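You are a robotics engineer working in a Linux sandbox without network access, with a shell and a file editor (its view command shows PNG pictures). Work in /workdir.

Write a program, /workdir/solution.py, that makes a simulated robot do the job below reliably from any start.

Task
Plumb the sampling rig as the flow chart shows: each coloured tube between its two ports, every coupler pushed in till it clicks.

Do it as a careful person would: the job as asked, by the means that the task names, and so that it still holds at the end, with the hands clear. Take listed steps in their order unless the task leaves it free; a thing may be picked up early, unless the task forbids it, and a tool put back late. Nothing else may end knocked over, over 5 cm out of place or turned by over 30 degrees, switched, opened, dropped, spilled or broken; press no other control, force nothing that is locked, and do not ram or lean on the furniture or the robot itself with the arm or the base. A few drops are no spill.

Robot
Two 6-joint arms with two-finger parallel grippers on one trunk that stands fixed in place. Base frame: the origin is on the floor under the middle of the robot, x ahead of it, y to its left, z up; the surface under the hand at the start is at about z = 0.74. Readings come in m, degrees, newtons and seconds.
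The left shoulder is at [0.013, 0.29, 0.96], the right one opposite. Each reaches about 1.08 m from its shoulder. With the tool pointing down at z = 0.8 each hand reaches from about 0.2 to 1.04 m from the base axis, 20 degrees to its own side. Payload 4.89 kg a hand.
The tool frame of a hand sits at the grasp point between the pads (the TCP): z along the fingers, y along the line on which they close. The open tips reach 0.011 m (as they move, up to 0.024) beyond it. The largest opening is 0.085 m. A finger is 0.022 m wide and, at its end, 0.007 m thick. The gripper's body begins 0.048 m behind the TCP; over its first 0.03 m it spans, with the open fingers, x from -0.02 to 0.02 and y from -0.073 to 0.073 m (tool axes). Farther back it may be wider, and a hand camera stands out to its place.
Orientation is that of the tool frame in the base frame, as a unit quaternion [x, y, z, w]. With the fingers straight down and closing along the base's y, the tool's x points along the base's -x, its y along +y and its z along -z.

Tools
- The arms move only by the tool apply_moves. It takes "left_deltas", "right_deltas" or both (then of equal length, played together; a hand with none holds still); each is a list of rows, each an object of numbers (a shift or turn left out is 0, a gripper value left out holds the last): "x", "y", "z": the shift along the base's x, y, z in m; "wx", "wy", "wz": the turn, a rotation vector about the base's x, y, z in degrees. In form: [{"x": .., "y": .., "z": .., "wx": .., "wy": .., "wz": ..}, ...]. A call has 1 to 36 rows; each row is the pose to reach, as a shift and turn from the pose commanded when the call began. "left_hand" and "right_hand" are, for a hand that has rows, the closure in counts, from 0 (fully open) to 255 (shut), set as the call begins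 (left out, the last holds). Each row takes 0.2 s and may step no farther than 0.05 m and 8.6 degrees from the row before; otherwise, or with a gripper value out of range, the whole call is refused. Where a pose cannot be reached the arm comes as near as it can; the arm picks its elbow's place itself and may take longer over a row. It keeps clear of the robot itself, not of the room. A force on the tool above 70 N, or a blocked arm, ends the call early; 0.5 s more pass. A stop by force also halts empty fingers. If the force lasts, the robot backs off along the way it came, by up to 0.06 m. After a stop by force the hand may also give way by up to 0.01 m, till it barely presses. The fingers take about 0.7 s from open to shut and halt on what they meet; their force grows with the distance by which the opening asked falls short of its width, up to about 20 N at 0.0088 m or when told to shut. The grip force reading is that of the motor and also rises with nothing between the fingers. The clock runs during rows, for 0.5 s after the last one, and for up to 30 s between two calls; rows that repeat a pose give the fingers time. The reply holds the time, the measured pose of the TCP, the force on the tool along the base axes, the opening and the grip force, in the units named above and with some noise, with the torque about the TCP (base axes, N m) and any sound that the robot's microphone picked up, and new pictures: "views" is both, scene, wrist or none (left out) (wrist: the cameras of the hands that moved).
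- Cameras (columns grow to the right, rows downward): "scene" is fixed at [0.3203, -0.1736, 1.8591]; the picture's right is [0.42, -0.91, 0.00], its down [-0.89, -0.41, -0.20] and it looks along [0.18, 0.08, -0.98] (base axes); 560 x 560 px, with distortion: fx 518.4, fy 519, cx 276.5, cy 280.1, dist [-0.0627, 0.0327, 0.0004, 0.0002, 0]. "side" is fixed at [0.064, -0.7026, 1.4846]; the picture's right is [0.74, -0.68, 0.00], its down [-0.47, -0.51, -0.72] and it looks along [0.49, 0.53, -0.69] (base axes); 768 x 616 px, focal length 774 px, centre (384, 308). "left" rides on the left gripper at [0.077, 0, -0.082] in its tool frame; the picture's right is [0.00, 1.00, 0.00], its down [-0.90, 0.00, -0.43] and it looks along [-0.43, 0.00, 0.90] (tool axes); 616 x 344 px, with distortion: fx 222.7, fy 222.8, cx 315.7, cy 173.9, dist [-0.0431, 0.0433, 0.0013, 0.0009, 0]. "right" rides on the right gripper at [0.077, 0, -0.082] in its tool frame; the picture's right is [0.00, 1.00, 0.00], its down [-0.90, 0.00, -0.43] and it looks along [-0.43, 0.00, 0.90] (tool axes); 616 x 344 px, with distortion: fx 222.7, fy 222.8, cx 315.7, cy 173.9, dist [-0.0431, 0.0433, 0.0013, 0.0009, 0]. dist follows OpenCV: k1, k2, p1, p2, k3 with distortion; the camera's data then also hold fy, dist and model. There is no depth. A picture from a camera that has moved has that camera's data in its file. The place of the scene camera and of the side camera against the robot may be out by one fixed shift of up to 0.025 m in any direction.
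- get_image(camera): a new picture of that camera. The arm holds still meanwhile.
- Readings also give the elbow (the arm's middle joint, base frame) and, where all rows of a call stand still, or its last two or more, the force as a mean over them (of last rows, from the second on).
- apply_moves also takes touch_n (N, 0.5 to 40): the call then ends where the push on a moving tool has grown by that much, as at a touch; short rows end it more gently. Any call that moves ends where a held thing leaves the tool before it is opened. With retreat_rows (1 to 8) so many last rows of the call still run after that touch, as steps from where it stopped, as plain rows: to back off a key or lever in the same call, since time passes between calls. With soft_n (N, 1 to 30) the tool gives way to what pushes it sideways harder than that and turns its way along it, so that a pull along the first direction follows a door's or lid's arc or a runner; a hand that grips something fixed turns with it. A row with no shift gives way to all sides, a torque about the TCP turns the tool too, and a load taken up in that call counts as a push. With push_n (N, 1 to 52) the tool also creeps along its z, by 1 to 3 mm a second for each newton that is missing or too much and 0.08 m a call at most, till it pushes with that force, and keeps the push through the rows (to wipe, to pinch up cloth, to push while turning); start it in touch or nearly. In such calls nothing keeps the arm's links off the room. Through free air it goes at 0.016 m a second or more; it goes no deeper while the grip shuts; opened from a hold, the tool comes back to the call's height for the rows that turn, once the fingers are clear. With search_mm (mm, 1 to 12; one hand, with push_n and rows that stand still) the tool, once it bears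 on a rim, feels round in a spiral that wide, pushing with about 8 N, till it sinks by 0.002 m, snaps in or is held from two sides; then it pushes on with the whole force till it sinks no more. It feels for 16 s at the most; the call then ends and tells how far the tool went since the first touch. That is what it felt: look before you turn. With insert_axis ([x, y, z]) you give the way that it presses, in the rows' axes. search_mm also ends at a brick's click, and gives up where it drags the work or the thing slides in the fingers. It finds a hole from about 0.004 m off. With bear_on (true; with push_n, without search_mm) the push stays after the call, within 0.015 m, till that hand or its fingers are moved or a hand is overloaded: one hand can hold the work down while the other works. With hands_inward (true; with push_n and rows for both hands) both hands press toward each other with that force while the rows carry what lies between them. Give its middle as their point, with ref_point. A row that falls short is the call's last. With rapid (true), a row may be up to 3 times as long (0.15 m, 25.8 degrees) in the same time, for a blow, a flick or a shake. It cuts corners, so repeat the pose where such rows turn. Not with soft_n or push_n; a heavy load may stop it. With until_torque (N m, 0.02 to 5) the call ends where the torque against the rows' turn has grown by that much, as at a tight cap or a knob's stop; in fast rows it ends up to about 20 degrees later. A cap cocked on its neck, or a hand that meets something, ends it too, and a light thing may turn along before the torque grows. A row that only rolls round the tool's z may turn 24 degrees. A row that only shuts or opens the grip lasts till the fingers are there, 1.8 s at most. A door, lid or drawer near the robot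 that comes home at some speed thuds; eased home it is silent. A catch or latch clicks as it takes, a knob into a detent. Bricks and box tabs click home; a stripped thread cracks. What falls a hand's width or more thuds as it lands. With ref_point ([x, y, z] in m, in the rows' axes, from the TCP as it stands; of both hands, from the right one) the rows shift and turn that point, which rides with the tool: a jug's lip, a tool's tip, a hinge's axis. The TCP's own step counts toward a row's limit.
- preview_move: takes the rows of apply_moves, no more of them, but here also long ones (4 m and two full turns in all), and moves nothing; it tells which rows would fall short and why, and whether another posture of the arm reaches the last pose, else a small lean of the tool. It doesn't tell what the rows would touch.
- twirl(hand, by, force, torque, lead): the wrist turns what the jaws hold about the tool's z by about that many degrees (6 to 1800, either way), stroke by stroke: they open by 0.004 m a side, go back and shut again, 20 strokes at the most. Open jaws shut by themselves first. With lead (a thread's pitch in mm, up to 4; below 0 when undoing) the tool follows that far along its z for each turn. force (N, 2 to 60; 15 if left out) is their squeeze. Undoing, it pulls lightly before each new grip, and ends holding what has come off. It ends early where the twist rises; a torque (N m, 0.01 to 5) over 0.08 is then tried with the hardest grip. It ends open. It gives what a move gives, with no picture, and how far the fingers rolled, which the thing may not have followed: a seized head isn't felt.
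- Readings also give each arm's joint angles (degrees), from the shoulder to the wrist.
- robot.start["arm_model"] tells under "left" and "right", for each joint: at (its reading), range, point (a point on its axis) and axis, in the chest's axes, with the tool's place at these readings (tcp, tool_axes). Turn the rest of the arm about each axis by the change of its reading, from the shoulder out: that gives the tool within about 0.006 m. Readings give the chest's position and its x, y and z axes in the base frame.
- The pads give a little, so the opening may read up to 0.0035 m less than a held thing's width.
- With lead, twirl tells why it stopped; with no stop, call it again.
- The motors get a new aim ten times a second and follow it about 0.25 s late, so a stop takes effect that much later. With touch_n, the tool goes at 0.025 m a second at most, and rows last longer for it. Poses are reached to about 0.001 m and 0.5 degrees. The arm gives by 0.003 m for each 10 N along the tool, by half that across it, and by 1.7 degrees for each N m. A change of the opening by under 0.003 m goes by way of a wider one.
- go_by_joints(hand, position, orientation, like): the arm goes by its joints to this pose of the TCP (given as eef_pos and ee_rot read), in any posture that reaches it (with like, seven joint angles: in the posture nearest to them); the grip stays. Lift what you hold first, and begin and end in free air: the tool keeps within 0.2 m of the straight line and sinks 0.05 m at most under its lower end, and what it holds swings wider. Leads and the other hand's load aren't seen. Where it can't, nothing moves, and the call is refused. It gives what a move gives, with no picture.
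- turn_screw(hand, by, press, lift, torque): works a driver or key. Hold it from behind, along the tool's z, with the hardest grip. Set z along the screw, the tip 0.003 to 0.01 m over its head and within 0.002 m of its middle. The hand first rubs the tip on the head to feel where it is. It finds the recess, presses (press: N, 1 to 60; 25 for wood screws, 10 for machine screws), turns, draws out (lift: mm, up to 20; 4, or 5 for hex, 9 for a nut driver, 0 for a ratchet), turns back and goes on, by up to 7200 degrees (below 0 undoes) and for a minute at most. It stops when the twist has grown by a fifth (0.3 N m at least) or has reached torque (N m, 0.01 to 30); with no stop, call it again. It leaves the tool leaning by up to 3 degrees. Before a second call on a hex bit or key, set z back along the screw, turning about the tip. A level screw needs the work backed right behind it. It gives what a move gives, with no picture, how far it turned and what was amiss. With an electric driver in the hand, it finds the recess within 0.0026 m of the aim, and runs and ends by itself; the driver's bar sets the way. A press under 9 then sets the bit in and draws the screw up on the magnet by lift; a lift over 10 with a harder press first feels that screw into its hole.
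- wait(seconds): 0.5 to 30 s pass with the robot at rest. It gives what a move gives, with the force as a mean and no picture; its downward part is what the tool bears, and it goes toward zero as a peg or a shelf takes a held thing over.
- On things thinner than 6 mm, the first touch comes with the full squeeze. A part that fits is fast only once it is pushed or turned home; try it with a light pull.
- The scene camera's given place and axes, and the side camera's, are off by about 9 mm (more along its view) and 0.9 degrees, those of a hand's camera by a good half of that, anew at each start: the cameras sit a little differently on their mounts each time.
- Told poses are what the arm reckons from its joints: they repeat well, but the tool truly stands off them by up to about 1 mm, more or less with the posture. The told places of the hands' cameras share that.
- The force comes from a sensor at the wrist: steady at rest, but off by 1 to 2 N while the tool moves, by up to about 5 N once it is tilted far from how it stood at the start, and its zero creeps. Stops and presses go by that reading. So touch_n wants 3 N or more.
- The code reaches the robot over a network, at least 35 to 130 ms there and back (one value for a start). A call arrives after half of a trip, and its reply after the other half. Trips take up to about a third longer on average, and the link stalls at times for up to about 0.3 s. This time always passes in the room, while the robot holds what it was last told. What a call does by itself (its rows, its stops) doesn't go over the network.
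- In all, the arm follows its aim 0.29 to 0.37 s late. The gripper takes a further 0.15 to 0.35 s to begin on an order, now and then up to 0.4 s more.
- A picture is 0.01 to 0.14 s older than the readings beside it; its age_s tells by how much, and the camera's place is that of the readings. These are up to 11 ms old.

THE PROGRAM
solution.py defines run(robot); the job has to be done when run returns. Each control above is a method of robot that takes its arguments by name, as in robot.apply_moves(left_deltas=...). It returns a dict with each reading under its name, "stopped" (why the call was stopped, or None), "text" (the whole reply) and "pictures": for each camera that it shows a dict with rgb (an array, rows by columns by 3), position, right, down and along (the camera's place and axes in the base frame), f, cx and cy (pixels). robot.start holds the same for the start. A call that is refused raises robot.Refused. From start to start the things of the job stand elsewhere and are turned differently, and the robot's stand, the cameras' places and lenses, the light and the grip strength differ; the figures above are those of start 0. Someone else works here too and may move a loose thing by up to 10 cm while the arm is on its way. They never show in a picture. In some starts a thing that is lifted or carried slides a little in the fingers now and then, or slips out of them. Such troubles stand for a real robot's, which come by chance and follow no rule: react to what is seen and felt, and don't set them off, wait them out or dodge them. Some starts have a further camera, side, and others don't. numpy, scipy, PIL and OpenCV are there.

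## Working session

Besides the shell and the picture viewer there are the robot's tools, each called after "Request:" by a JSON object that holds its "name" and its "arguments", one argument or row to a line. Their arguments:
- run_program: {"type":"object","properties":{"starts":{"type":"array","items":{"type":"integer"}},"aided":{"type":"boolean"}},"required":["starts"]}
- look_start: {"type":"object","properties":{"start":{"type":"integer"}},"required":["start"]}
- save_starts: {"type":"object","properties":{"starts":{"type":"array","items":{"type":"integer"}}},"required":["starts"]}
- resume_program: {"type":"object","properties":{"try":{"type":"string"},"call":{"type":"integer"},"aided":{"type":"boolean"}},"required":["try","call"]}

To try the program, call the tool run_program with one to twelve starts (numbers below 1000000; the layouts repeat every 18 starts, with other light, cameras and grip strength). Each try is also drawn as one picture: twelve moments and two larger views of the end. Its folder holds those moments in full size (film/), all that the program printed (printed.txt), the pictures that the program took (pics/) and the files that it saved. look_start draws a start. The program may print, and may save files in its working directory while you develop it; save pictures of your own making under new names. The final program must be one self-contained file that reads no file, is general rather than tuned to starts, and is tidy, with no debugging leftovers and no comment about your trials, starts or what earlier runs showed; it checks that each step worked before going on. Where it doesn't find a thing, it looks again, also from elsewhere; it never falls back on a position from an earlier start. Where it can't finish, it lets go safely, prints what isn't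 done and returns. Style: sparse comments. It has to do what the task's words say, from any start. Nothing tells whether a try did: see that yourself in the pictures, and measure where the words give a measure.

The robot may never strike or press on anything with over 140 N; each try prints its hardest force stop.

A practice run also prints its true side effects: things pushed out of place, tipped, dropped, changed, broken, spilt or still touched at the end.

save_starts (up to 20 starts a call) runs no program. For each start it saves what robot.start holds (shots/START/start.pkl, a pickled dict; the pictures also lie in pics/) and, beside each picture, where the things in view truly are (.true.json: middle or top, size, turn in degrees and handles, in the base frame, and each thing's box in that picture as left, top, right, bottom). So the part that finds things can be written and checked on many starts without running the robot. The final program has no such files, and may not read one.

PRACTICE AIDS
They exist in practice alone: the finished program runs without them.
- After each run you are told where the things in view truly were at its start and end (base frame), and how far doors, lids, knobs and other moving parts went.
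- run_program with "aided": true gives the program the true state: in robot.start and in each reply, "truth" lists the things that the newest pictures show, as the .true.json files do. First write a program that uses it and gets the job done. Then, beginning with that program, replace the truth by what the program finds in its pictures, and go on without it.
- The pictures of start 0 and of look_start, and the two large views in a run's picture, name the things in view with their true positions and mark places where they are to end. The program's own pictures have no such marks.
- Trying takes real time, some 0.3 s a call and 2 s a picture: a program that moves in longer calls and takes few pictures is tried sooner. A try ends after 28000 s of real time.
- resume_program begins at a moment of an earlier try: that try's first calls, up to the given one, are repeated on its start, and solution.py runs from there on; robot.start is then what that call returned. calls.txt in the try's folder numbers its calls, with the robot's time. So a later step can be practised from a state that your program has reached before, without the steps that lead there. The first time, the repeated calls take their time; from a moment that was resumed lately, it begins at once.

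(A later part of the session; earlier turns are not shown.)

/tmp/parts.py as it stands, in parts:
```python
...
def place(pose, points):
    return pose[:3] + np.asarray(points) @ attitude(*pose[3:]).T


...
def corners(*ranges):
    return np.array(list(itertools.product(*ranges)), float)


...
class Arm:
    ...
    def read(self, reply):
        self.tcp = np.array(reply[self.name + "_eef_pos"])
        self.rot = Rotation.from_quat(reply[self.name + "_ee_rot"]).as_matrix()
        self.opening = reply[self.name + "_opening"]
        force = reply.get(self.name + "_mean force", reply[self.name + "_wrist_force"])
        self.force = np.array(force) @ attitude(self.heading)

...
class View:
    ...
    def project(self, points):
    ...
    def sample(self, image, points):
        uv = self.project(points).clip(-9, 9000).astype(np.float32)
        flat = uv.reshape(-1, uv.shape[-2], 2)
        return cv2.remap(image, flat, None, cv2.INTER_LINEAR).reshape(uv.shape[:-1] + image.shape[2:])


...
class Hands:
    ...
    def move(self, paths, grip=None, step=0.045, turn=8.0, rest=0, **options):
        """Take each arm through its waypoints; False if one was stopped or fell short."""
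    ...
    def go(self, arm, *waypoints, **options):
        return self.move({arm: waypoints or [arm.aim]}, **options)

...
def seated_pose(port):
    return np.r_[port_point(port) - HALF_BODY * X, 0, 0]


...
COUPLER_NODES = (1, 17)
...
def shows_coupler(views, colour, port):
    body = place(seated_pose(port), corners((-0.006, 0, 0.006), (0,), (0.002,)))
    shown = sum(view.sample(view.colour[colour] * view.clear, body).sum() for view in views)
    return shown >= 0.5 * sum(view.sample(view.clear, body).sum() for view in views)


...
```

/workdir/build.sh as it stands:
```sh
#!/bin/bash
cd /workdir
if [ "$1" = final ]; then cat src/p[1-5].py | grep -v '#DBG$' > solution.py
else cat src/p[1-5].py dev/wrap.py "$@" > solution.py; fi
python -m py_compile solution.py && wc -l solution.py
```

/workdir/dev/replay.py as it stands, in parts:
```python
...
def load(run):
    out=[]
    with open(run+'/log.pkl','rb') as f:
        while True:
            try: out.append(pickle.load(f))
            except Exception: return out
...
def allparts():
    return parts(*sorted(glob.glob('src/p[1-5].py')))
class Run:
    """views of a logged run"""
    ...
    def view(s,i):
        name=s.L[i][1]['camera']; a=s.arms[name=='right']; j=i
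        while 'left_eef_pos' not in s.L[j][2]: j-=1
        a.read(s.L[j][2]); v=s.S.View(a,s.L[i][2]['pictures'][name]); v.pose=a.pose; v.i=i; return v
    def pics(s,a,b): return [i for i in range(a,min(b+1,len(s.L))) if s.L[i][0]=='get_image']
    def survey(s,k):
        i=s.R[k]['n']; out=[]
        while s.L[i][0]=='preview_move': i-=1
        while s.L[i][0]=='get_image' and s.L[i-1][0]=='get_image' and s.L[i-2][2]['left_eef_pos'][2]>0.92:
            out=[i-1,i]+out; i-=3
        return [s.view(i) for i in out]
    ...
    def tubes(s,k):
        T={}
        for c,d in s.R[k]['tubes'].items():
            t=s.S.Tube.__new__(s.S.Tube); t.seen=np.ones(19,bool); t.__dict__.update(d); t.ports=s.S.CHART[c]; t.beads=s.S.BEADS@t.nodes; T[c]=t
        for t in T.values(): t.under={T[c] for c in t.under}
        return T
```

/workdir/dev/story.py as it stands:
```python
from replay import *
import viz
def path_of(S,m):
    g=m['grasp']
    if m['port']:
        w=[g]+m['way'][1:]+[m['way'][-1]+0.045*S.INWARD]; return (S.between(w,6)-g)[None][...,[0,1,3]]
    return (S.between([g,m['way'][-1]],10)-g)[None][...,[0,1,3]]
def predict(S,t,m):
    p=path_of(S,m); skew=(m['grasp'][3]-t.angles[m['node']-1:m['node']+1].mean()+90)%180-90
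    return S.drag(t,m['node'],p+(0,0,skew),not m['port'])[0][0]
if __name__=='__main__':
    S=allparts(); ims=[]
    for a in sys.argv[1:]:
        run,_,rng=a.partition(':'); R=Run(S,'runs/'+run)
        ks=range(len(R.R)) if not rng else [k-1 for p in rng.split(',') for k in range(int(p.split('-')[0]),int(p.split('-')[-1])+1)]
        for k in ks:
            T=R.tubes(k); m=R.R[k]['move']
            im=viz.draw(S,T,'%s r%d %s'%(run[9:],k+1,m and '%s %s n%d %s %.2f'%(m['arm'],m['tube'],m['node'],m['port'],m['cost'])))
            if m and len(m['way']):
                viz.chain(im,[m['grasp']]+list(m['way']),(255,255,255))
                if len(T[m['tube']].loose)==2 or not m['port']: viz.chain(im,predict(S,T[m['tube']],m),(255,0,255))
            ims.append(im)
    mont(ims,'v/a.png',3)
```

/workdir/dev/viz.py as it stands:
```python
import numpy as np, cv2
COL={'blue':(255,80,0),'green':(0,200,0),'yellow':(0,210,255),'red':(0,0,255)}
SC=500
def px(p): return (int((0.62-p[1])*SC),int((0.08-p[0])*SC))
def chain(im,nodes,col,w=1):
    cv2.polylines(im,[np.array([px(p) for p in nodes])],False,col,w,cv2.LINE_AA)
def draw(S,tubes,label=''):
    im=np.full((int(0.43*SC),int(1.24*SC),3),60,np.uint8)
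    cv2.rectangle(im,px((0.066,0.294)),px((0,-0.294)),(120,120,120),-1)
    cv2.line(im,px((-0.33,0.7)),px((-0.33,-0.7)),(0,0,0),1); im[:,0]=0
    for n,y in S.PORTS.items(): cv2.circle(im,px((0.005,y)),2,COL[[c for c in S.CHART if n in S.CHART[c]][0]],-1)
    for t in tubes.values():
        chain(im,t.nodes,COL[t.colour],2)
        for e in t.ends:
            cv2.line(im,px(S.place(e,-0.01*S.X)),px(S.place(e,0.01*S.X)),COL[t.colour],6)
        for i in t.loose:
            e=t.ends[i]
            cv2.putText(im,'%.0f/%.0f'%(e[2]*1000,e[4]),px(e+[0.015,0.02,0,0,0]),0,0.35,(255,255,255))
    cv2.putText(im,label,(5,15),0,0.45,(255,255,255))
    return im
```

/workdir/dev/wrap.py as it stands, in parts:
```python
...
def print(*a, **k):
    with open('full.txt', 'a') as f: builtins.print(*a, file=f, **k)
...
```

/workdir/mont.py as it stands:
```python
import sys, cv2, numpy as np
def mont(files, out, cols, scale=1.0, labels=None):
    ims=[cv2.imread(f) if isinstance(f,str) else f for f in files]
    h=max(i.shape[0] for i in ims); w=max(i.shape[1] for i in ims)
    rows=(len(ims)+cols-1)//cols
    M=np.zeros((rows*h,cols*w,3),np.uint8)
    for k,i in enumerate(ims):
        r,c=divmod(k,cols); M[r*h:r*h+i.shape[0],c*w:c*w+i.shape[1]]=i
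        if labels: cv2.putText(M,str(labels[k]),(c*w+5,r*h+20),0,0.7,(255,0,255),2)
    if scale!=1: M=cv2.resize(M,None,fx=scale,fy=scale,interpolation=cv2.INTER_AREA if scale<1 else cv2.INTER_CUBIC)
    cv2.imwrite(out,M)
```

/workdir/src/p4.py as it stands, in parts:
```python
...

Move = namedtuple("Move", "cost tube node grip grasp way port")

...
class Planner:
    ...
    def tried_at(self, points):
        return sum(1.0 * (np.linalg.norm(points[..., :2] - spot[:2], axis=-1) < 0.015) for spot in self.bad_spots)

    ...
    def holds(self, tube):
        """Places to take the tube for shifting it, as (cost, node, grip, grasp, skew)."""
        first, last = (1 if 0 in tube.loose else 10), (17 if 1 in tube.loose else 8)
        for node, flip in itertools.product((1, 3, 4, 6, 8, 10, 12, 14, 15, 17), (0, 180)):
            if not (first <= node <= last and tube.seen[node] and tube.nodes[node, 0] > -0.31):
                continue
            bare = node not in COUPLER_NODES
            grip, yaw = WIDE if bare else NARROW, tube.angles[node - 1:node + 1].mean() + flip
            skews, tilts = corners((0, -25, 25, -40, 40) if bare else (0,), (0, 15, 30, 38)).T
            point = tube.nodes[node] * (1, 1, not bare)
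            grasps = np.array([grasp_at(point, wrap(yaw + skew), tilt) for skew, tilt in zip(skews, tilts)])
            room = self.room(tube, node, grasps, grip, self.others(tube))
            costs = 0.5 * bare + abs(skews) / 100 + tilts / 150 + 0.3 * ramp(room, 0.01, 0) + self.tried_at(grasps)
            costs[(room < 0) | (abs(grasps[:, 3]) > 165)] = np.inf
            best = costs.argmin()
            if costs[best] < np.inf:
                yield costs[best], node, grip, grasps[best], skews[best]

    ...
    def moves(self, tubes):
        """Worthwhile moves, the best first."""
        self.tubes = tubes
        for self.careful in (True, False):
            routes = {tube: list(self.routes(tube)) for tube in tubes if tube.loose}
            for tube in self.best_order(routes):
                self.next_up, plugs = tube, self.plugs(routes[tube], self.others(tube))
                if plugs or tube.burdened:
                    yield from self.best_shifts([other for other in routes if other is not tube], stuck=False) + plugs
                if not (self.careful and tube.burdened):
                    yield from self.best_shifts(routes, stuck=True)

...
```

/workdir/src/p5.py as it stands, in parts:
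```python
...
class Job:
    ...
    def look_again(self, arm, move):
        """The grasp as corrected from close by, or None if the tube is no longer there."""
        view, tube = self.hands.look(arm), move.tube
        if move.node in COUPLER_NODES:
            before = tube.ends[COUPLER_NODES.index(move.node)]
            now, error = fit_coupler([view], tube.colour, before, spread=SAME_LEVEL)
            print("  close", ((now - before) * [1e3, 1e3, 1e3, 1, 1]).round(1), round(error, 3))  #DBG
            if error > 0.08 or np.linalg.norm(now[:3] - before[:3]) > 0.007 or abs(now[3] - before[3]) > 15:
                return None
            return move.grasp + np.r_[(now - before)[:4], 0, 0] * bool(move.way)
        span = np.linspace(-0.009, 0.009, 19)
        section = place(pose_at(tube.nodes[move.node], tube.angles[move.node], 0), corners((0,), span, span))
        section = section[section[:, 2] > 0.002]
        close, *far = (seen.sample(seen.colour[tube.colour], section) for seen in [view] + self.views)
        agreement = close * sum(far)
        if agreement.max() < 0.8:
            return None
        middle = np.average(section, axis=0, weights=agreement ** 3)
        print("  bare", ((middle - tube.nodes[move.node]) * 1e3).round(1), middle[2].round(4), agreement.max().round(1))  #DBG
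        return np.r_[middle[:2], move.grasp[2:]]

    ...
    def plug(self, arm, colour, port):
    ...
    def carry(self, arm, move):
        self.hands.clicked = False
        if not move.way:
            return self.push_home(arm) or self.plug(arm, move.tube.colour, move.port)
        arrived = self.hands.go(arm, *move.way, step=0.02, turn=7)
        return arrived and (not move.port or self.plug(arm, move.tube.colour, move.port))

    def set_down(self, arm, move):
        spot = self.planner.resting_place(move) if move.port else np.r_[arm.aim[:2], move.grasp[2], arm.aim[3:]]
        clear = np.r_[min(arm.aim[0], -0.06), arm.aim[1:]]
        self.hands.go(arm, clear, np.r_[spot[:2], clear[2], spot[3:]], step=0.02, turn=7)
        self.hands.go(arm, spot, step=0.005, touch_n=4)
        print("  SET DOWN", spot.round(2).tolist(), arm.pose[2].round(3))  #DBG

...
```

```bash
cd /workdir && python dev/story.py 012_start3:2-6,10-13,18-20 && ls runs/012_start3 runs/012_start3/film && python - <<'E'
import pickle,numpy as np
f=open('runs/012_start3/log.pkl','rb');L=[]
while True:
    try:L.append(pickle.load(f))
    except EOFError:break
for i in (83,84,85,86,105,106):
    n,kw,r=L[i]
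    print(i,n,{k:(v if 'deltas' not in k else np.round([list(x.values()) for x in v],3).tolist()) for k,v in kw.items()})
    print(r['text'][:900])
E
```

```text
runs/012_start3:
calls.txt
film
film.png
full.txt
log.pkl
pics
printed.txt
rounds.pkl
solution.py

runs/012_start3/film:
00_0s.png
01_31s.png
02_75s.png
03_97s.png
04_160s.png
05_202s.png
06_305s.png
07_379s.png
08_533s.png
09_662s.png
10_860s.png
11_912s.png
83 apply_moves {'right_deltas': [[0.0, 0.0, 0.0, 0.0, 0.0, 0.0], [0.0, 0.0, 0.0, 0.0, 0.0, 0.0], [0.0, 0.0, 0.0, 0.0, 0.0, 0.0]], 'right_hand': 255}
clock: 122.4
left_eef_pos: [0.4496, 0.68, 1.1005]
left_ee_rot: [-0.001, 1.0, 0.003, 0.001]
left_wrist_force: [0.1, -0.3, 0.2]
left_mean force: [0.09, -0.28, 0.04]
left_ft_torque: [0.05, 0.02, -0.01]
left_opening: 0.0348
left_finger_force: 0.0
left_joint angles: [-50.3, -5.7, 0.0, 101.7, 96.3, 90.1, -50.2]
left_elbow: [0.038, 0.3831, 1.383]
right_eef_pos: [0.5065, -0.4041, 0.7644]
right_ee_rot: [0.714, 0.7, 0.0, -0.001]
right_wrist_force: [-0.4, -0.4, 0.2]
right_mean force: [-0.33, -0.32, 0.09]
right_ft_torque: [0.05, -0.03, 0.0]
right_opening: 0.0044
right_finger_force: 30.7
right_joint angles: [-15.4, 20.8, 0.0, 132.6, 153.3, 89.9, 75.8]
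right_elbow: [0.208, -0.4532, 1.357]
right joints allow a turn about the tool's z of: [100.0, -250.0]
chest position: [0.0001, 0.0001, 0.9598]
chest axes: [[1.0, 0.0, 0.0], [0.0, 1.0, 0.0], [0.0, 0.0, 1.0]]
84 apply_moves {'right_deltas': [[-0.001, 0.0, 0.017, -0.082, -0.08, 0.112], [-0.007, 0.01, 0.017, -0.077, -0.085, 6.779], [-0.013, 0.02, 0.017, -0.072, -0.089, 13.445], [-0.019, 0.03, 0.017, -0.067, -0.094, 20.112], [-0.025, 0.041, 0.017, -0.062, -0.098, 26.779], [-0.03, 0.051, 0.017, -0.056, -0.102, 33.445], [-0.036, 0.061, 0.017, -0.051, -0.105, 40.112], [-0.036, 0.061, -0.001, -0.051, -0.105, 40.112]]}
clock: 125.0
left_eef_pos: [0.4493, 0.6802, 1.1006]
left_ee_rot: [-0.001, 1.0, 0.003, 0.001]
left_wrist_force: [0.3, -0.8, 0.3]
left_ft_torque: [0.12, 0.03, -0.03]
left_opening: 0.0348
left_finger_force: 0.1
left_joint angles: [-50.3, -5.7, 0.0, 101.7, 96.3, 90.1, -50.2]
left_elbow: [0.038, 0.3831, 1.383]
right_eef_pos: [0.4703, -0.3431, 0.7645]
right_ee_rot: [0.434, 0.901, 0.004, 0.001]
right_wrist_force: [0.0, 0.1, 0.4]
right_ft_torque: [0.04, -0.02, 0.0]
right_opening: 0.0044
right_finger_force: 31.1
right_joint angles: [-8.4, 18.2, 0.0, 137.6, 156.1, 89.6, 43.0]
right_elbow: [0.1931, -0.432, 1.3638]
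right joints allow a turn about the tool's z of: [130.0, -210.0]
chest position: [0.0001, 0.0002, 0.9598]
chest axes: [[1.0, 0.0, 0.0], [0.0, 1.0, -0.0001], [0.0, 0.0001, 1.0]]
stops so far: 1, the hardest at 70 N
stopped in row 8 (right hand): the force on the tool passed its limit at 70
85 apply_moves {'right_deltas': [[0.0, 0.0, 0.0, 0.0, 0.0, 0.0], [0.0, 0.0, 0.0, 0.0, 0.0, 0.0]]}
clock: 126.0
left_eef_pos: [0.4495, 0.6801, 1.1006]
left_ee_rot: [-0.001, 1.0, 0.003, 0.001]
left_wrist_force: [0.3, -1.1, 0.1]
left_mean force: [0.14, -0.69, 0.06]
left_ft_torque: [0.14, 0.04, -0.02]
left_opening: 0.0348
left_finger_force: 0.0
left_joint angles: [-50.3, -5.7, 0.0, 101.7, 96.3, 90.1, -50.2]
left_elbow: [0.038, 0.3831, 1.383]
right_eef_pos: [0.4705, -0.3434, 0.7644]
right_ee_rot: [0.435, 0.901, 0.004, 0.001]
right_wrist_force: [-0.1, -1.0, 0.1]
right_mean force: [0.04, -0.82, 0.04]
right_ft_torque: [0.09, -0.04, -0.01]
right_opening: 0.0044
right_finger_force: 31.7
right_joint angles: [-8.4, 18.2, 0.0, 137.6, 156.0, 89.6, 43.0]
right_elbow: [0.193, -0.4331, 1.3641]
right joints allow a turn about the tool's z of: [130.0, -210.0]
chest position: [0.0001, 0.0001, 0.9598]
chest axes: [[1.0, 0.0, 0.0], [0.0, 1.0, 0.0], [0.0, 0.0, 1.0]]
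stops so far: 1, the hardest at 70 N
86 apply_moves {'touch_n': 4, 'right_deltas': [[0.0, 0.0, -0.001, 0.0, 0.0, 0.0]]}
clock: 127.1
left_eef_pos: [0.4496, 0.68, 1.1005]
left_ee_rot: [-0.001, 1.0, 0.003, 0.001]
left_wrist_force: [0.3, -0.6, -0.1]
left_ft_torque: [0.07, 0.03, -0.03]
left_opening: 0.0348
left_finger_force: 0.0
left_joint angles: [-50.3, -5.7, 0.0, 101.7, 96.3, 90.1, -50.2]
left_elbow: [0.038, 0.3831, 1.383]
right_eef_pos: [0.4706, -0.3434, 0.7642]
right_ee_rot: [0.435, 0.901, 0.004, 0.001]
right_wrist_force: [-0.5, -0.7, 0.3]
right_ft_torque: [0.07, -0.1, 0.0]
right_opening: 0.0044
right_finger_force: 30.6
right_joint angles: [-8.4, 18.3, 0.0, 137.5, 156.1, 89.6, 43.1]
right_elbow: [0.193, -0.4331, 1.3641]
right joints allow a turn about the tool's z of: [130.0, -210.0]
chest position: [0.0001, 0.0001, 0.9598]
chest axes: [[1.0, 0.0, 0.0], [0.0, 1.0, 0.0], [0.0, 0.0, 1.0]]
stops so far: 1, the hardest at 70 N
stopped in row 1 (right hand): the force on the tool changed by as much as was ask
105 apply_moves {'right_deltas': [[0.0, 0.0, 0.0, 0.0, 0.0, 0.0], [0.0, 0.0, 0.0, 0.0, 0.0, 0.0], [0.0, 0.0, 0.0, 0.0, 0.0, 0.0]], 'right_hand': 255}
clock: 162.2
left_eef_pos: [0.4496, 0.6803, 1.1009]
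left_ee_rot: [-0.002, 1.0, 0.004, 0.0]
left_wrist_force: [0.4, -0.2, 0.0]
left_mean force: [0.18, -0.27, 0.04]
left_ft_torque: [0.04, 0.05, -0.03]
left_opening: 0.0348
left_finger_force: 0.0
left_joint angles: [-50.3, -5.7, 0.0, 101.6, 96.3, 90.2, -50.0]
left_elbow: [0.038, 0.3829, 1.3829]
right_eef_pos: [0.4868, -0.3522, 0.7645]
right_ee_rot: [0.697, 0.717, 0.0, -0.001]
right_wrist_force: [0.2, 0.4, 1.0]
right_mean force: [0.06, 0.18, 0.93]
right_ft_torque: [-0.05, 0.04, 0.0]
right_opening: 0.0044
right_finger_force: 31.1
right_joint angles: [-9.1, 19.6, 0.0, 134.9, 154.4, 90.0, 79.4]
right_elbow: [0.202, -0.436, 1.3598]
right joints allow a turn about the tool's z of: [90.0, -250.0]
chest position: [0.0001, 0.0001, 0.9598]
chest axes: [[1.0, 0.0, 0.0], [0.0, 1.0, 0.0], [0.0, 0.0, 1.0]]
stops so far: 1, the hardest at 70 N
106 apply_moves {'right_deltas': [[-0.001, -0.0, 0.017, -0.08, -0.082, 0.259], [-0.01, 0.015, 0.017, -0.077, -0.085, 3.592], [-0.019, 0.031, 0.017, -0.075, -0.087, 6.926], [-0.028, 0.047, 0.017, -0.072, -0.089, 10.259], [-0.037, 0.063, 0.017, -0.07, -0.091, 13.592], [-0.047, 0.079, 0.017, -0.067, -0.093, 16.926], [-0.056, 0.095, 0.017, -0.065, -0.095, 20.259], [-0.056, 0.095, -0.001, -0.065, -0.095, 20.259]]}
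clock: 164.7
left_eef_pos: [0.4494, 0.6805, 1.1009]
left_ee_rot: [-0.002, 1.0, 0.004, 0.0]
left_wrist_force: [-0.1, -0.6, 0.0]
left_ft_torque: [0.1, -0.02, -0.03]
left_opening: 0.0348
left_finger_force: 0.1
left_joint angles: [-50.3, -5.7, 0.0, 101.6, 96.3, 90.2, -50.0]
left_elbow: [0.038, 0.3829, 1.3829]
right_eef_pos: [0.4312, -0.2571, 0.7648]
right_ee_rot: [0.562, 0.827, -0.002, -0.002]
right_wrist_force: [-0.3, -0.1, 0.0]
right_ft_torque: [-0.02, -0.05, 0.01]
right_opening: 0.0044
right_finger_force: 30.6
right_joint angles: [4.4, 17.2, 0.0, 139.0, 155.8, 90.0, 72.8]
right_elbow: [0.1851, -0.4028, 1.366]
right joints allow a turn about the tool's z of: [100.0, -240.0]
chest position: [-0.0, 0.0001, 0.9598]
chest axes: [[1.0, 0.0, 0.0], [0.0, 1.0, 0.0], [0.0, 0.0, 1.0]]
stops so far: 2, the hardest at 70 N
stopped in row 8 (right hand): the force on the tool passed its limit at 70 N (
```

View /workdir/v/a.png

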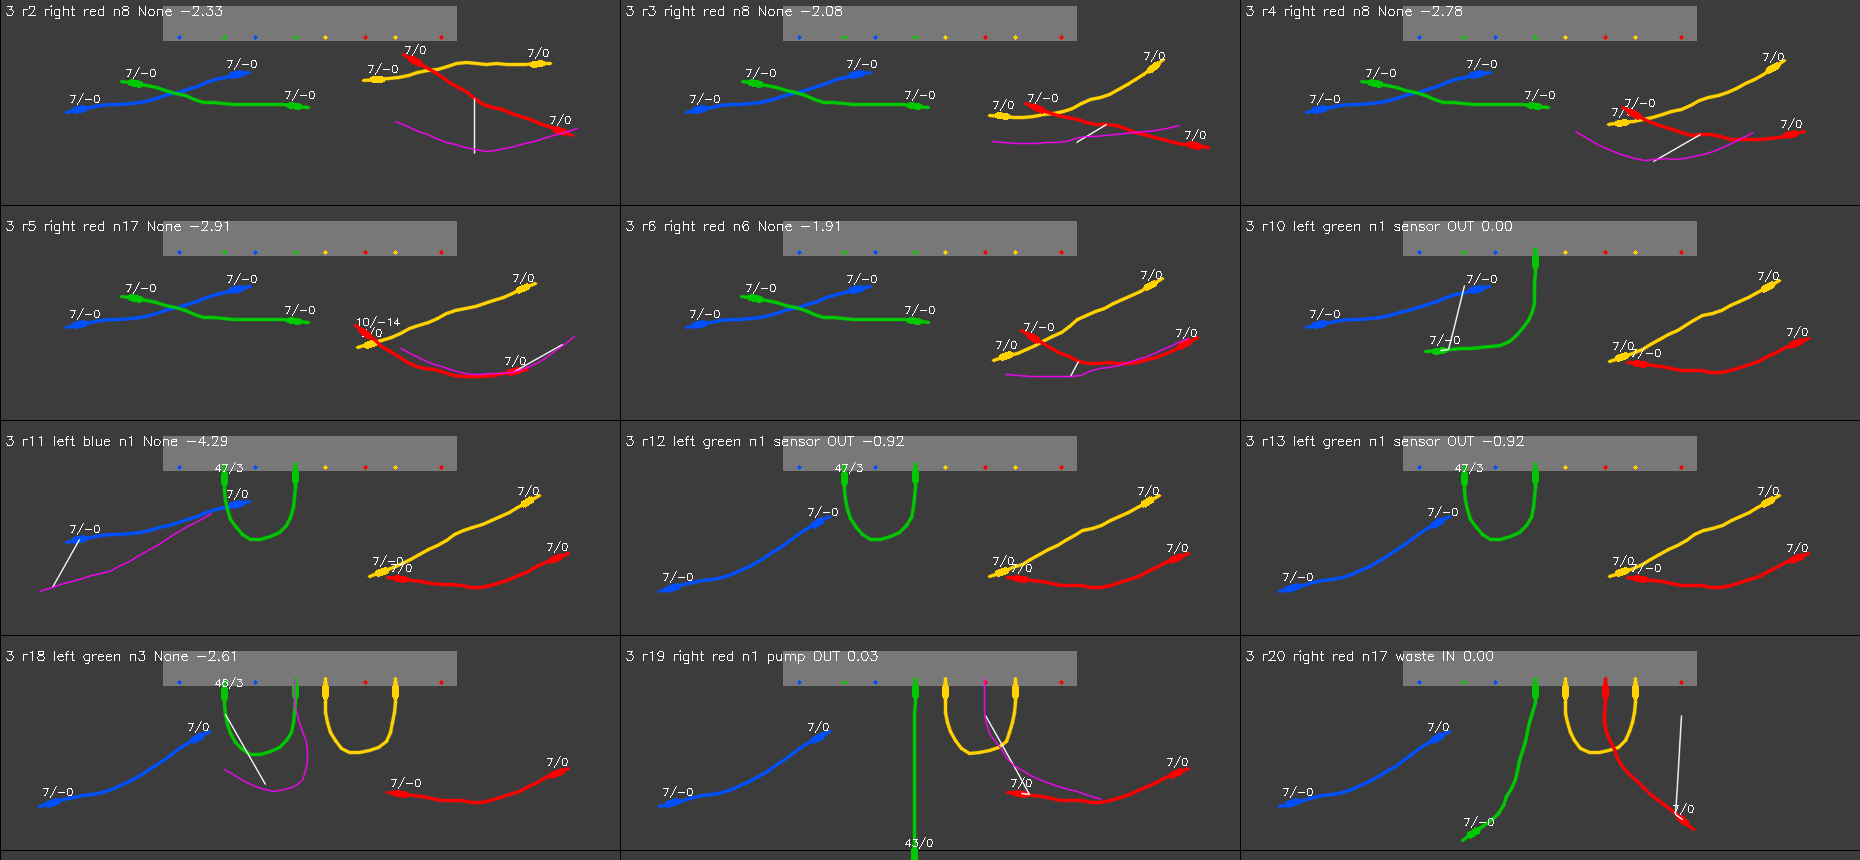

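```bash
cd /workdir && cat dev/replay.py && python - <<'E'
import pickle,numpy as np,cv2
f=open('runs/012_start3/log.pkl','rb');L=[]
while True:
    try:L.append(pickle.load(f))
    except EOFError:break
ims=[]
for i in list(range(288,296))+list(range(421,436)):
    n,kw,r=L[i]
    if n=='get_image' and kw['camera']=='left':
        print(i,r.get('clock'))
        im=np.array(r['pictures']['left']['rgb'])[...,::-1].copy(); cv2.putText(im,str(i),(5,20),0,0.7,(255,255,255)); ims.append(im)
while len(ims)%3: ims.append(ims[0]*0)
cv2.imwrite('v/b.png',np.vstack([np.hstack(ims[i:i+3]) for i in range(0,len(ims),3)]))
E
```

```text
import sys; sys.path+=['.','dev']
import pickle, importlib.util, numpy as np, cv2
from mont import mont
def load(run):
    out=[]
    with open(run+'/log.pkl','rb') as f:
        while True:
            try: out.append(pickle.load(f))
            except Exception: return out
def module(path):
    sp=importlib.util.spec_from_file_location('S',path); m=importlib.util.module_from_spec(sp); sp.loader.exec_module(m); return m
def parts(*files):
    import types
    m=types.ModuleType('S'); src=''.join(open(f).read() for f in files); open('/tmp/parts.py','w').write(src); exec(compile(src,'/tmp/parts.py','exec'),m.__dict__); return m
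class End(Exception): pass
class Replay:
    class Refused(Exception): pass
    def __init__(s,run): s.L=load(run); s.start=s.L[0][2]; s.i=0
    def __getattr__(s,name):
        def f(**kw):
            s.i+=1
            if s.i>=len(s.L) or s.L[s.i][0]!=name: raise End(s.i)
            return s.L[s.i][2]
        return f
import glob, types, time
def allparts():
    return parts(*sorted(glob.glob('src/p[1-5].py')))
class Run:
    """views of a logged run"""
    def __init__(s,S,run):
        s.S=S; s.L=load(run); s.R=pickle.load(open(run+'/rounds.pkl','rb'))
        s.arms=[S.Arm(n,s.L[0][2]) for n in ('left','right')]
        for a,(o,h,m) in zip(s.arms,s.R[0]['frames']): a.origin,a.heading,a.mount=o,h,m
        s.o=np.round((s.arms[0].origin-[0.025,0,0.04])/0.05)*0.05+[0.025,0,0.04]
    def view(s,i):
        name=s.L[i][1]['camera']; a=s.arms[name=='right']; j=i
        while 'left_eef_pos' not in s.L[j][2]: j-=1
        a.read(s.L[j][2]); v=s.S.View(a,s.L[i][2]['pictures'][name]); v.pose=a.pose; v.i=i; return v
    def pics(s,a,b): return [i for i in range(a,min(b+1,len(s.L))) if s.L[i][0]=='get_image']
    def survey(s,k):
        i=s.R[k]['n']; out=[]
        while s.L[i][0]=='preview_move': i-=1
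        while s.L[i][0]=='get_image' and s.L[i-1][0]=='get_image' and s.L[i-2][2]['left_eef_pos'][2]>0.92:
            out=[i-1,i]+out; i-=3
        return [s.view(i) for i in out]
    def truth(s,i,colour): return np.array([x['centre'] for x in s.L[i][2].get('truth',[]) if x['name']==colour+' tube coupler']).reshape(-1,3)-s.o
    def tubes(s,k):
        T={}
        for c,d in s.R[k]['tubes'].items():
            t=s.S.Tube.__new__(s.S.Tube); t.seen=np.ones(19,bool); t.__dict__.update(d); t.ports=s.S.CHART[c]; t.beads=s.S.BEADS@t.nodes; T[c]=t
        for t in T.values(): t.under={T[c] for c in t.under}
        return T
291 None
422 None
425 None
428 None
431 None
434 None
```

View /workdir/v/b.png

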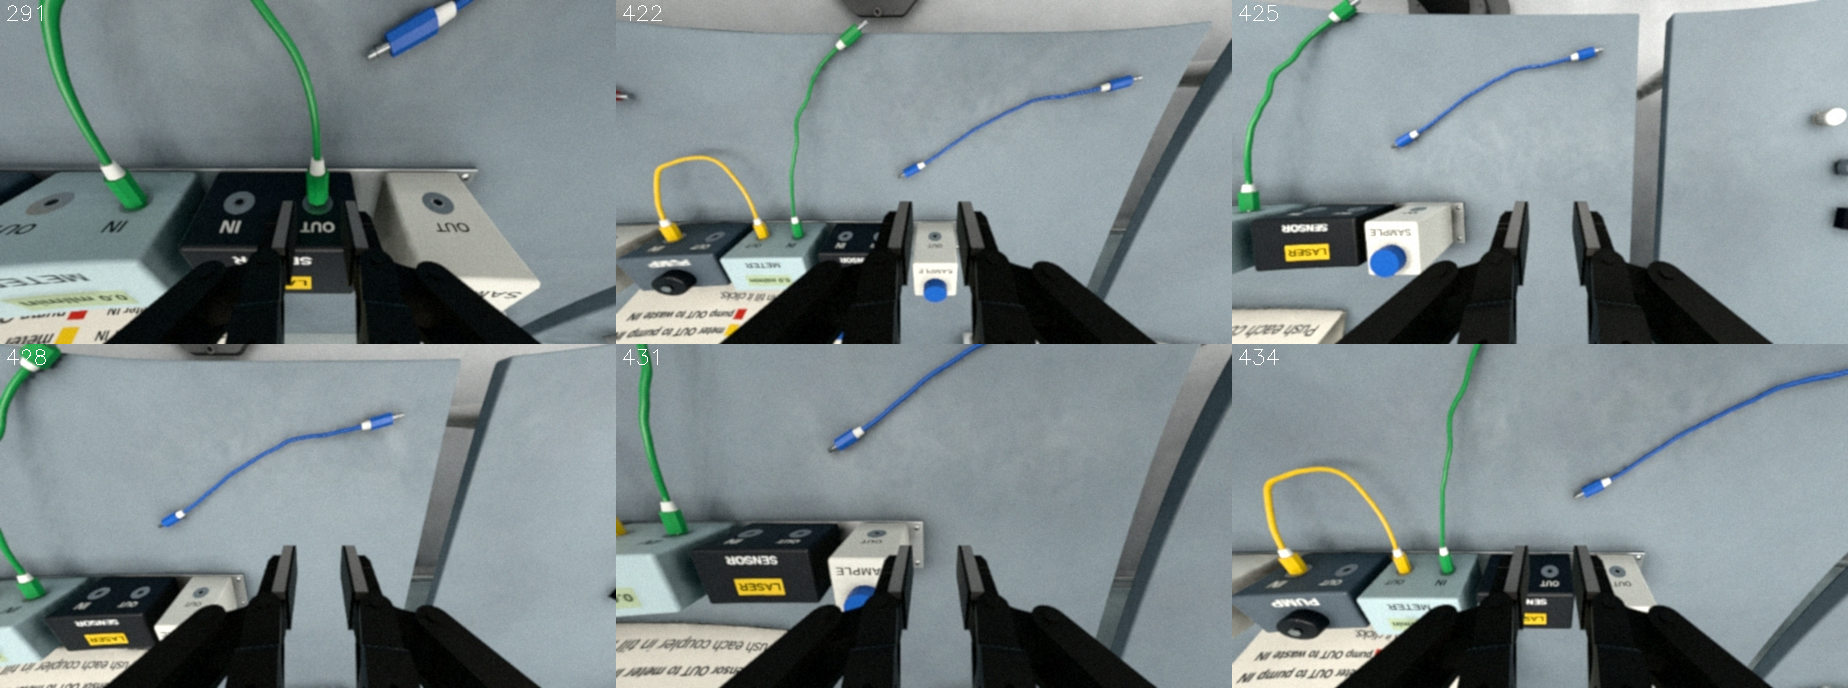

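```bash
cd /workdir && cat > dev/t15.py <<'E'
from replay import *
S=allparts(); R=Run(S,'runs/012_start3')
V=R.survey(18); print([v.i for v in V])
V2=R.survey(19)
T=R.tubes(19)['green']
ims=[]
for v in V[:6]+V2[:3]:
    im=v.rgb[...,::-1].copy()
    for p in v.project(T.nodes): cv2.circle(im,tuple(int(x) for x in p.clip(-999,999)),2,(255,0,255),-1)
    cv2.putText(im,str(v.i),(5,20),0,0.7,(255,255,255)); ims.append(im)
cv2.imwrite('v/b.png',np.vstack([np.hstack(ims[i:i+3]) for i in range(0,len(ims),3)]))
for i in range(407,424):
    n,kw,r=R.L[i]; print(i,n,r.get('clock'),r.get('left_eef_pos'),r.get('left_opening'),r.get('left_wrist_force'),r.get('heard'))
E
python dev/t15.py
```

```text
[419, 420, 422, 423, 425, 426, 428, 429, 431, 432, 434, 435]
407 preview_move None None None None None
408 apply_moves 659.3 [0.6154, 0.1207, 0.9333] 0.0348 [0.5, -0.1, 0.2] None
409 apply_moves 662.0 [0.6155, 0.1195, 0.8032] 0.0348 [0.1, -0.1, 0.2] None
410 get_image None None None None None
411 apply_moves 664.9 [0.6136, 0.1189, 0.7629] 0.0348 [0.2, -0.6, 0.6] None
412 apply_moves 665.7 [0.6136, 0.119, 0.7641] 0.0348 [0.3, -0.3, 0.2] None
413 apply_moves 667.6 [0.6136, 0.1189, 0.764] 0.0015 [0.1, -0.5, 0.5] None
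414 apply_moves 670.2 [0.4759, 0.039, 0.7639] 0.0015 [-0.1, -0.1, 0.2] None
415 apply_moves 671.9 [0.4761, 0.039, 0.7637] 0.0352 [-0.5, 0.0, 0.6] None
416 apply_moves 673.0 [0.4759, 0.0393, 0.7931] 0.0352 [0.5, 0.1, 0.1] None
417 apply_moves 674.4 [0.4776, 0.0397, 0.9477] 0.0352 [5.6, -1.4, -5.5] None
418 apply_moves 677.5 [0.6163, 0.1407, 0.987] 0.0248 [0.5, -3.6, -4.0] None
419 get_image None None None None None
420 get_image None None None None None
421 apply_moves 679.1 [0.4944, 0.2103, 0.9996] 0.0245 [0.2, 0.2, 0.6] thud
422 get_image None None None None None
423 get_image None None None None None
```

View /workdir/v/b.png

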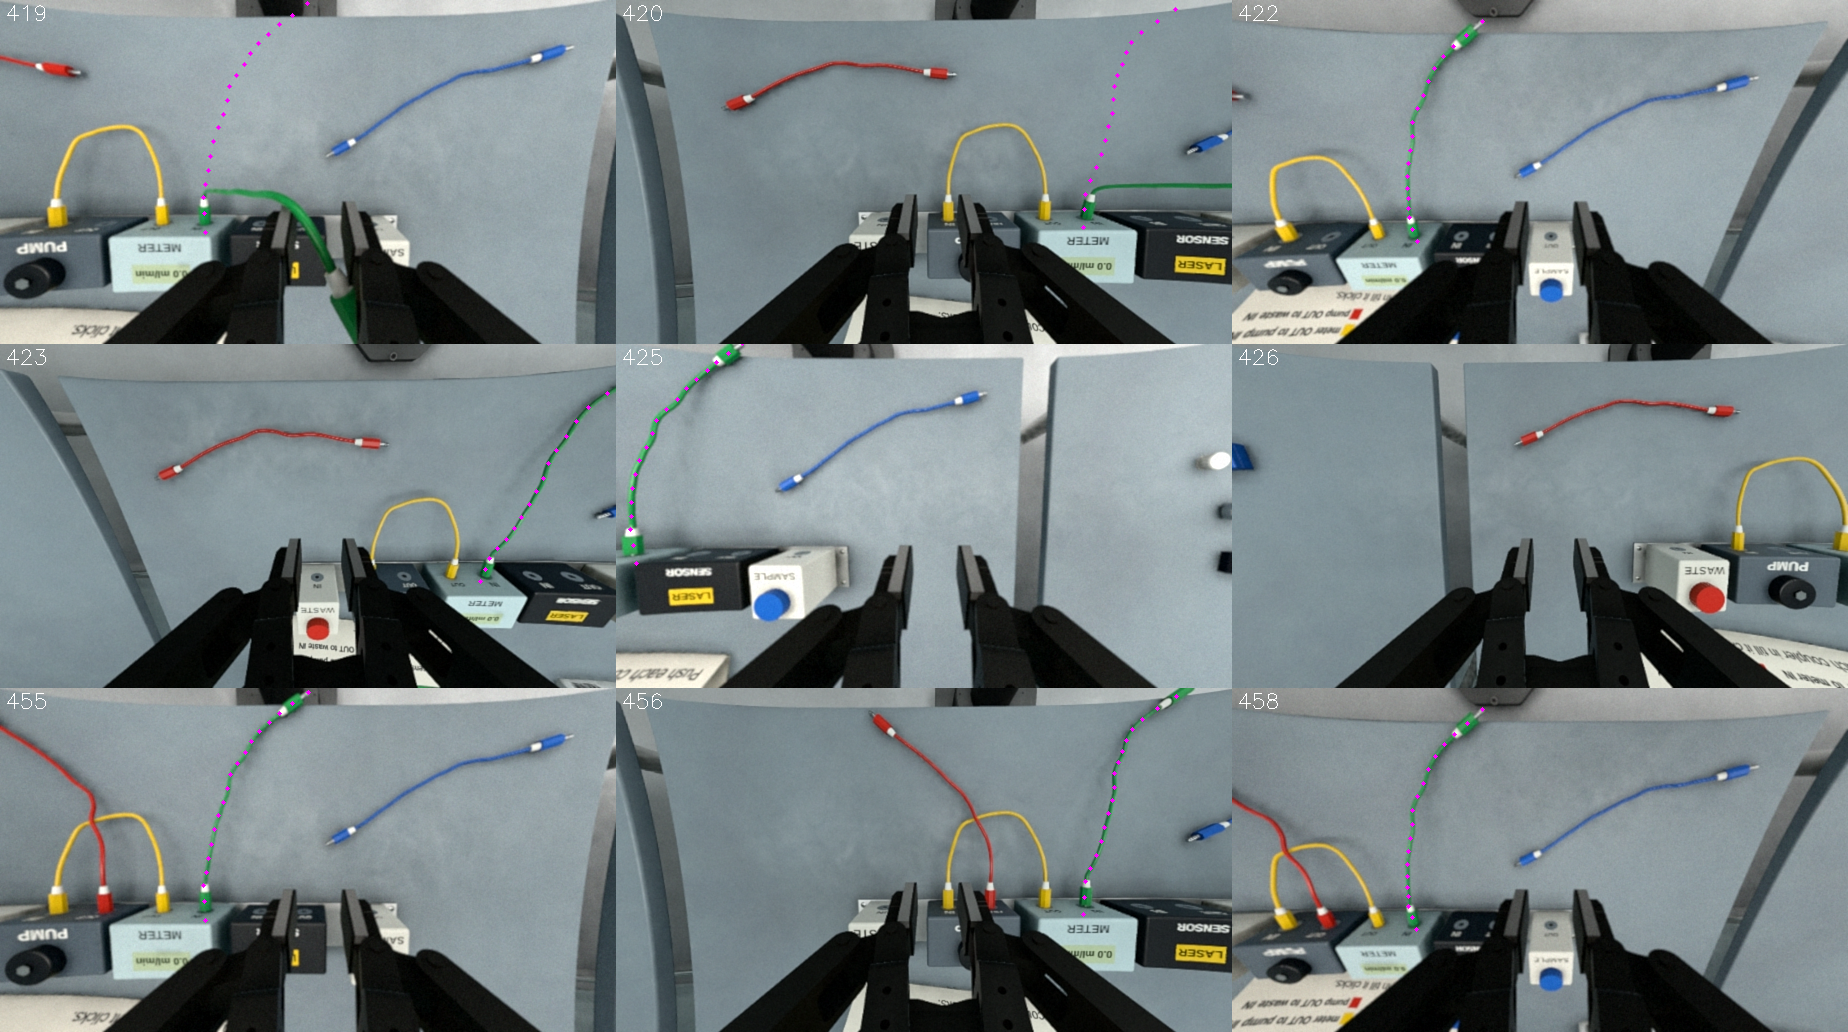

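```bash
cd /workdir && cp -r src src_012 && python - <<'E'
import re
def sub(f,a,b):
    s=open(f).read(); assert s.count(a)==1,(f,a,s.count(a)); open(f,'w').write(s.replace(a,b))
sub('src/p4.py',"point = tube.nodes[node] * (1, 1, not bare)","point = tube.nodes[node] - 0.012 * bare * Z")
sub('src/p4.py',"""        for self.careful in (True, False):
            routes = {tube: list(self.routes(tube)) for tube in tubes if tube.loose}
""","""        for careful in (True, False):
            self.careful = careful
            routes = {tube: list(self.routes(tube)) for tube in tubes if tube.loose}
            half_in = [move for tube in routes for move, _ in routes[tube] if not move.way]
            yield from (move for move in half_in if self.tried_at(move.grasp) < 3)
""")
sub('src/p5.py',"""        if move.node in COUPLER_NODES:
            before""","""        if not move.way:
            return move.grasp if shows_coupler([view], tube.colour, move.port) else None
        if move.node in COUPLER_NODES:
            before""")
sub('src/p5.py',"np.r_[(now - before)[:4], 0, 0] * bool(move.way)","np.r_[(now - before)[:4], 0, 0]")
sub('src/p5.py',"""        arrived = self.hands.go(arm, *move.way, step=0.02, turn=7)
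        return arrived and (not move.port or self.plug(arm, move.tube.colour, move.port))
""","""        if not self.hands.go(arm, *(move.way if move.port else move.way[:-1]), step=0.02, turn=7):
            return False
        if move.port:
            return self.plug(arm, move.tube.colour, move.port)
        self.lower(arm, move.way[-1])
        return True

    def lower(self, arm, pose):
        self.hands.go(arm, pose, step=0.005, touch_n=4)
""")
sub('src/p5.py',"        self.hands.go(arm, spot, step=0.005, touch_n=4)\n","        self.lower(arm, spot)\n")
E
cat > dev/t16.py <<'E'
from replay import *
S=allparts()
for run in sorted(glob.glob('runs/01[12]_*')):
    R=Run(S,run)
    for k,r in enumerate(R.R):
        m=r['move']
        if m and not len(m['way']):
            v=R.view(R.pics(r['n'],r['n']+5)[0])
            body=S.place(S.seated_pose(m['port']),S.corners((-0.006,0,0.006),(0,),(0.002,)))
            print(run,k+1,m['tube'],v.sample(v.colour[m['tube']]*v.clear,body).round(2),v.sample(v.clear,body),S.shows_coupler([v],m['tube'],m['port']))
E
python dev/t16.py; cat dev/sum.sh
```

```text
runs/012_start10 8 red [1. 1. 1.] [1. 1. 1.] True
runs/012_start12 4 green [1. 1. 1.] [1. 1. 1.] True
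runs/012_start12 8 blue [1. 1. 1.] [1. 1. 1.] True
runs/012_start13 11 yellow [1. 1. 1.] [1. 1. 1.] True
runs/012_start17 4 yellow [1. 1. 1.] [1. 1. 1.] True
runs/012_start3 12 green [1. 1. 1.] [1. 1. 1.] True
runs/012_start3 13 green [1. 1. 1.] [1. 1. 1.] True
runs/012_start3 14 green [1. 1. 1.] [1. 1. 1.] True
runs/012_start3 15 green [1. 1. 1.] [1. 1. 1.] True
runs/012_start9 4 yellow [1. 1. 1.] [1. 1. 1.] True
for r in runs/$1_*; do echo "== ${r#runs/}: $(grep ROUND $r/full.txt | grep -v 'None$' | sed -E "s/.*\('(.)[a-z]*', '(.)[a-z]*', ([0-9]+), (None|'[^']*'), ([-0-9.]+).*/\2\3\4(\5)/; s/None\(/*(/; s/'[^']*'//; s/\(0\.0[0-9]?\)//" | tr '\n' ' ') snaps $(grep -c 'heard: snap' $r/full.txt) second $(grep -c "second look" $r/full.txt) search $(grep -c SEARCH $r/full.txt)"; awk '/ROUND/{n=$2} /CARELESS|INJECT|UNSEAT|SET DOWN|REFUSED|left the tool|thud|FAILED|Not done|blocked/{print "    r" n ":" substr($0,1,150)}' $r/full.txt; done
```

```bash
cd /workdir && python - <<'E'
def sub(f,a,b):
    s=open(f).read(); assert s.count(a)==1,(f,a,s.count(a)); open(f,'w').write(s.replace(a,b))
sub('src/p4.py',"""            half_in = [move for tube in routes for move, _ in routes[tube] if not move.way]
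            yield from (move for move in half_in if self.tried_at(move.grasp) < 3)
""","""            for move, _ in itertools.chain(*routes.values()):
                if not move.way and self.tried_at(move.grasp) < 3:
                    self.next_up = move.tube
                    yield move
""")
sub('src/p4.py','''Move = namedtuple(''','''# A move with no port only shifts the tube; one with no way pushes home a coupler that is already in its port.
Move = namedtuple(''')
E
./build.sh dev/faults.py
```

```text
1218 solution.py
```

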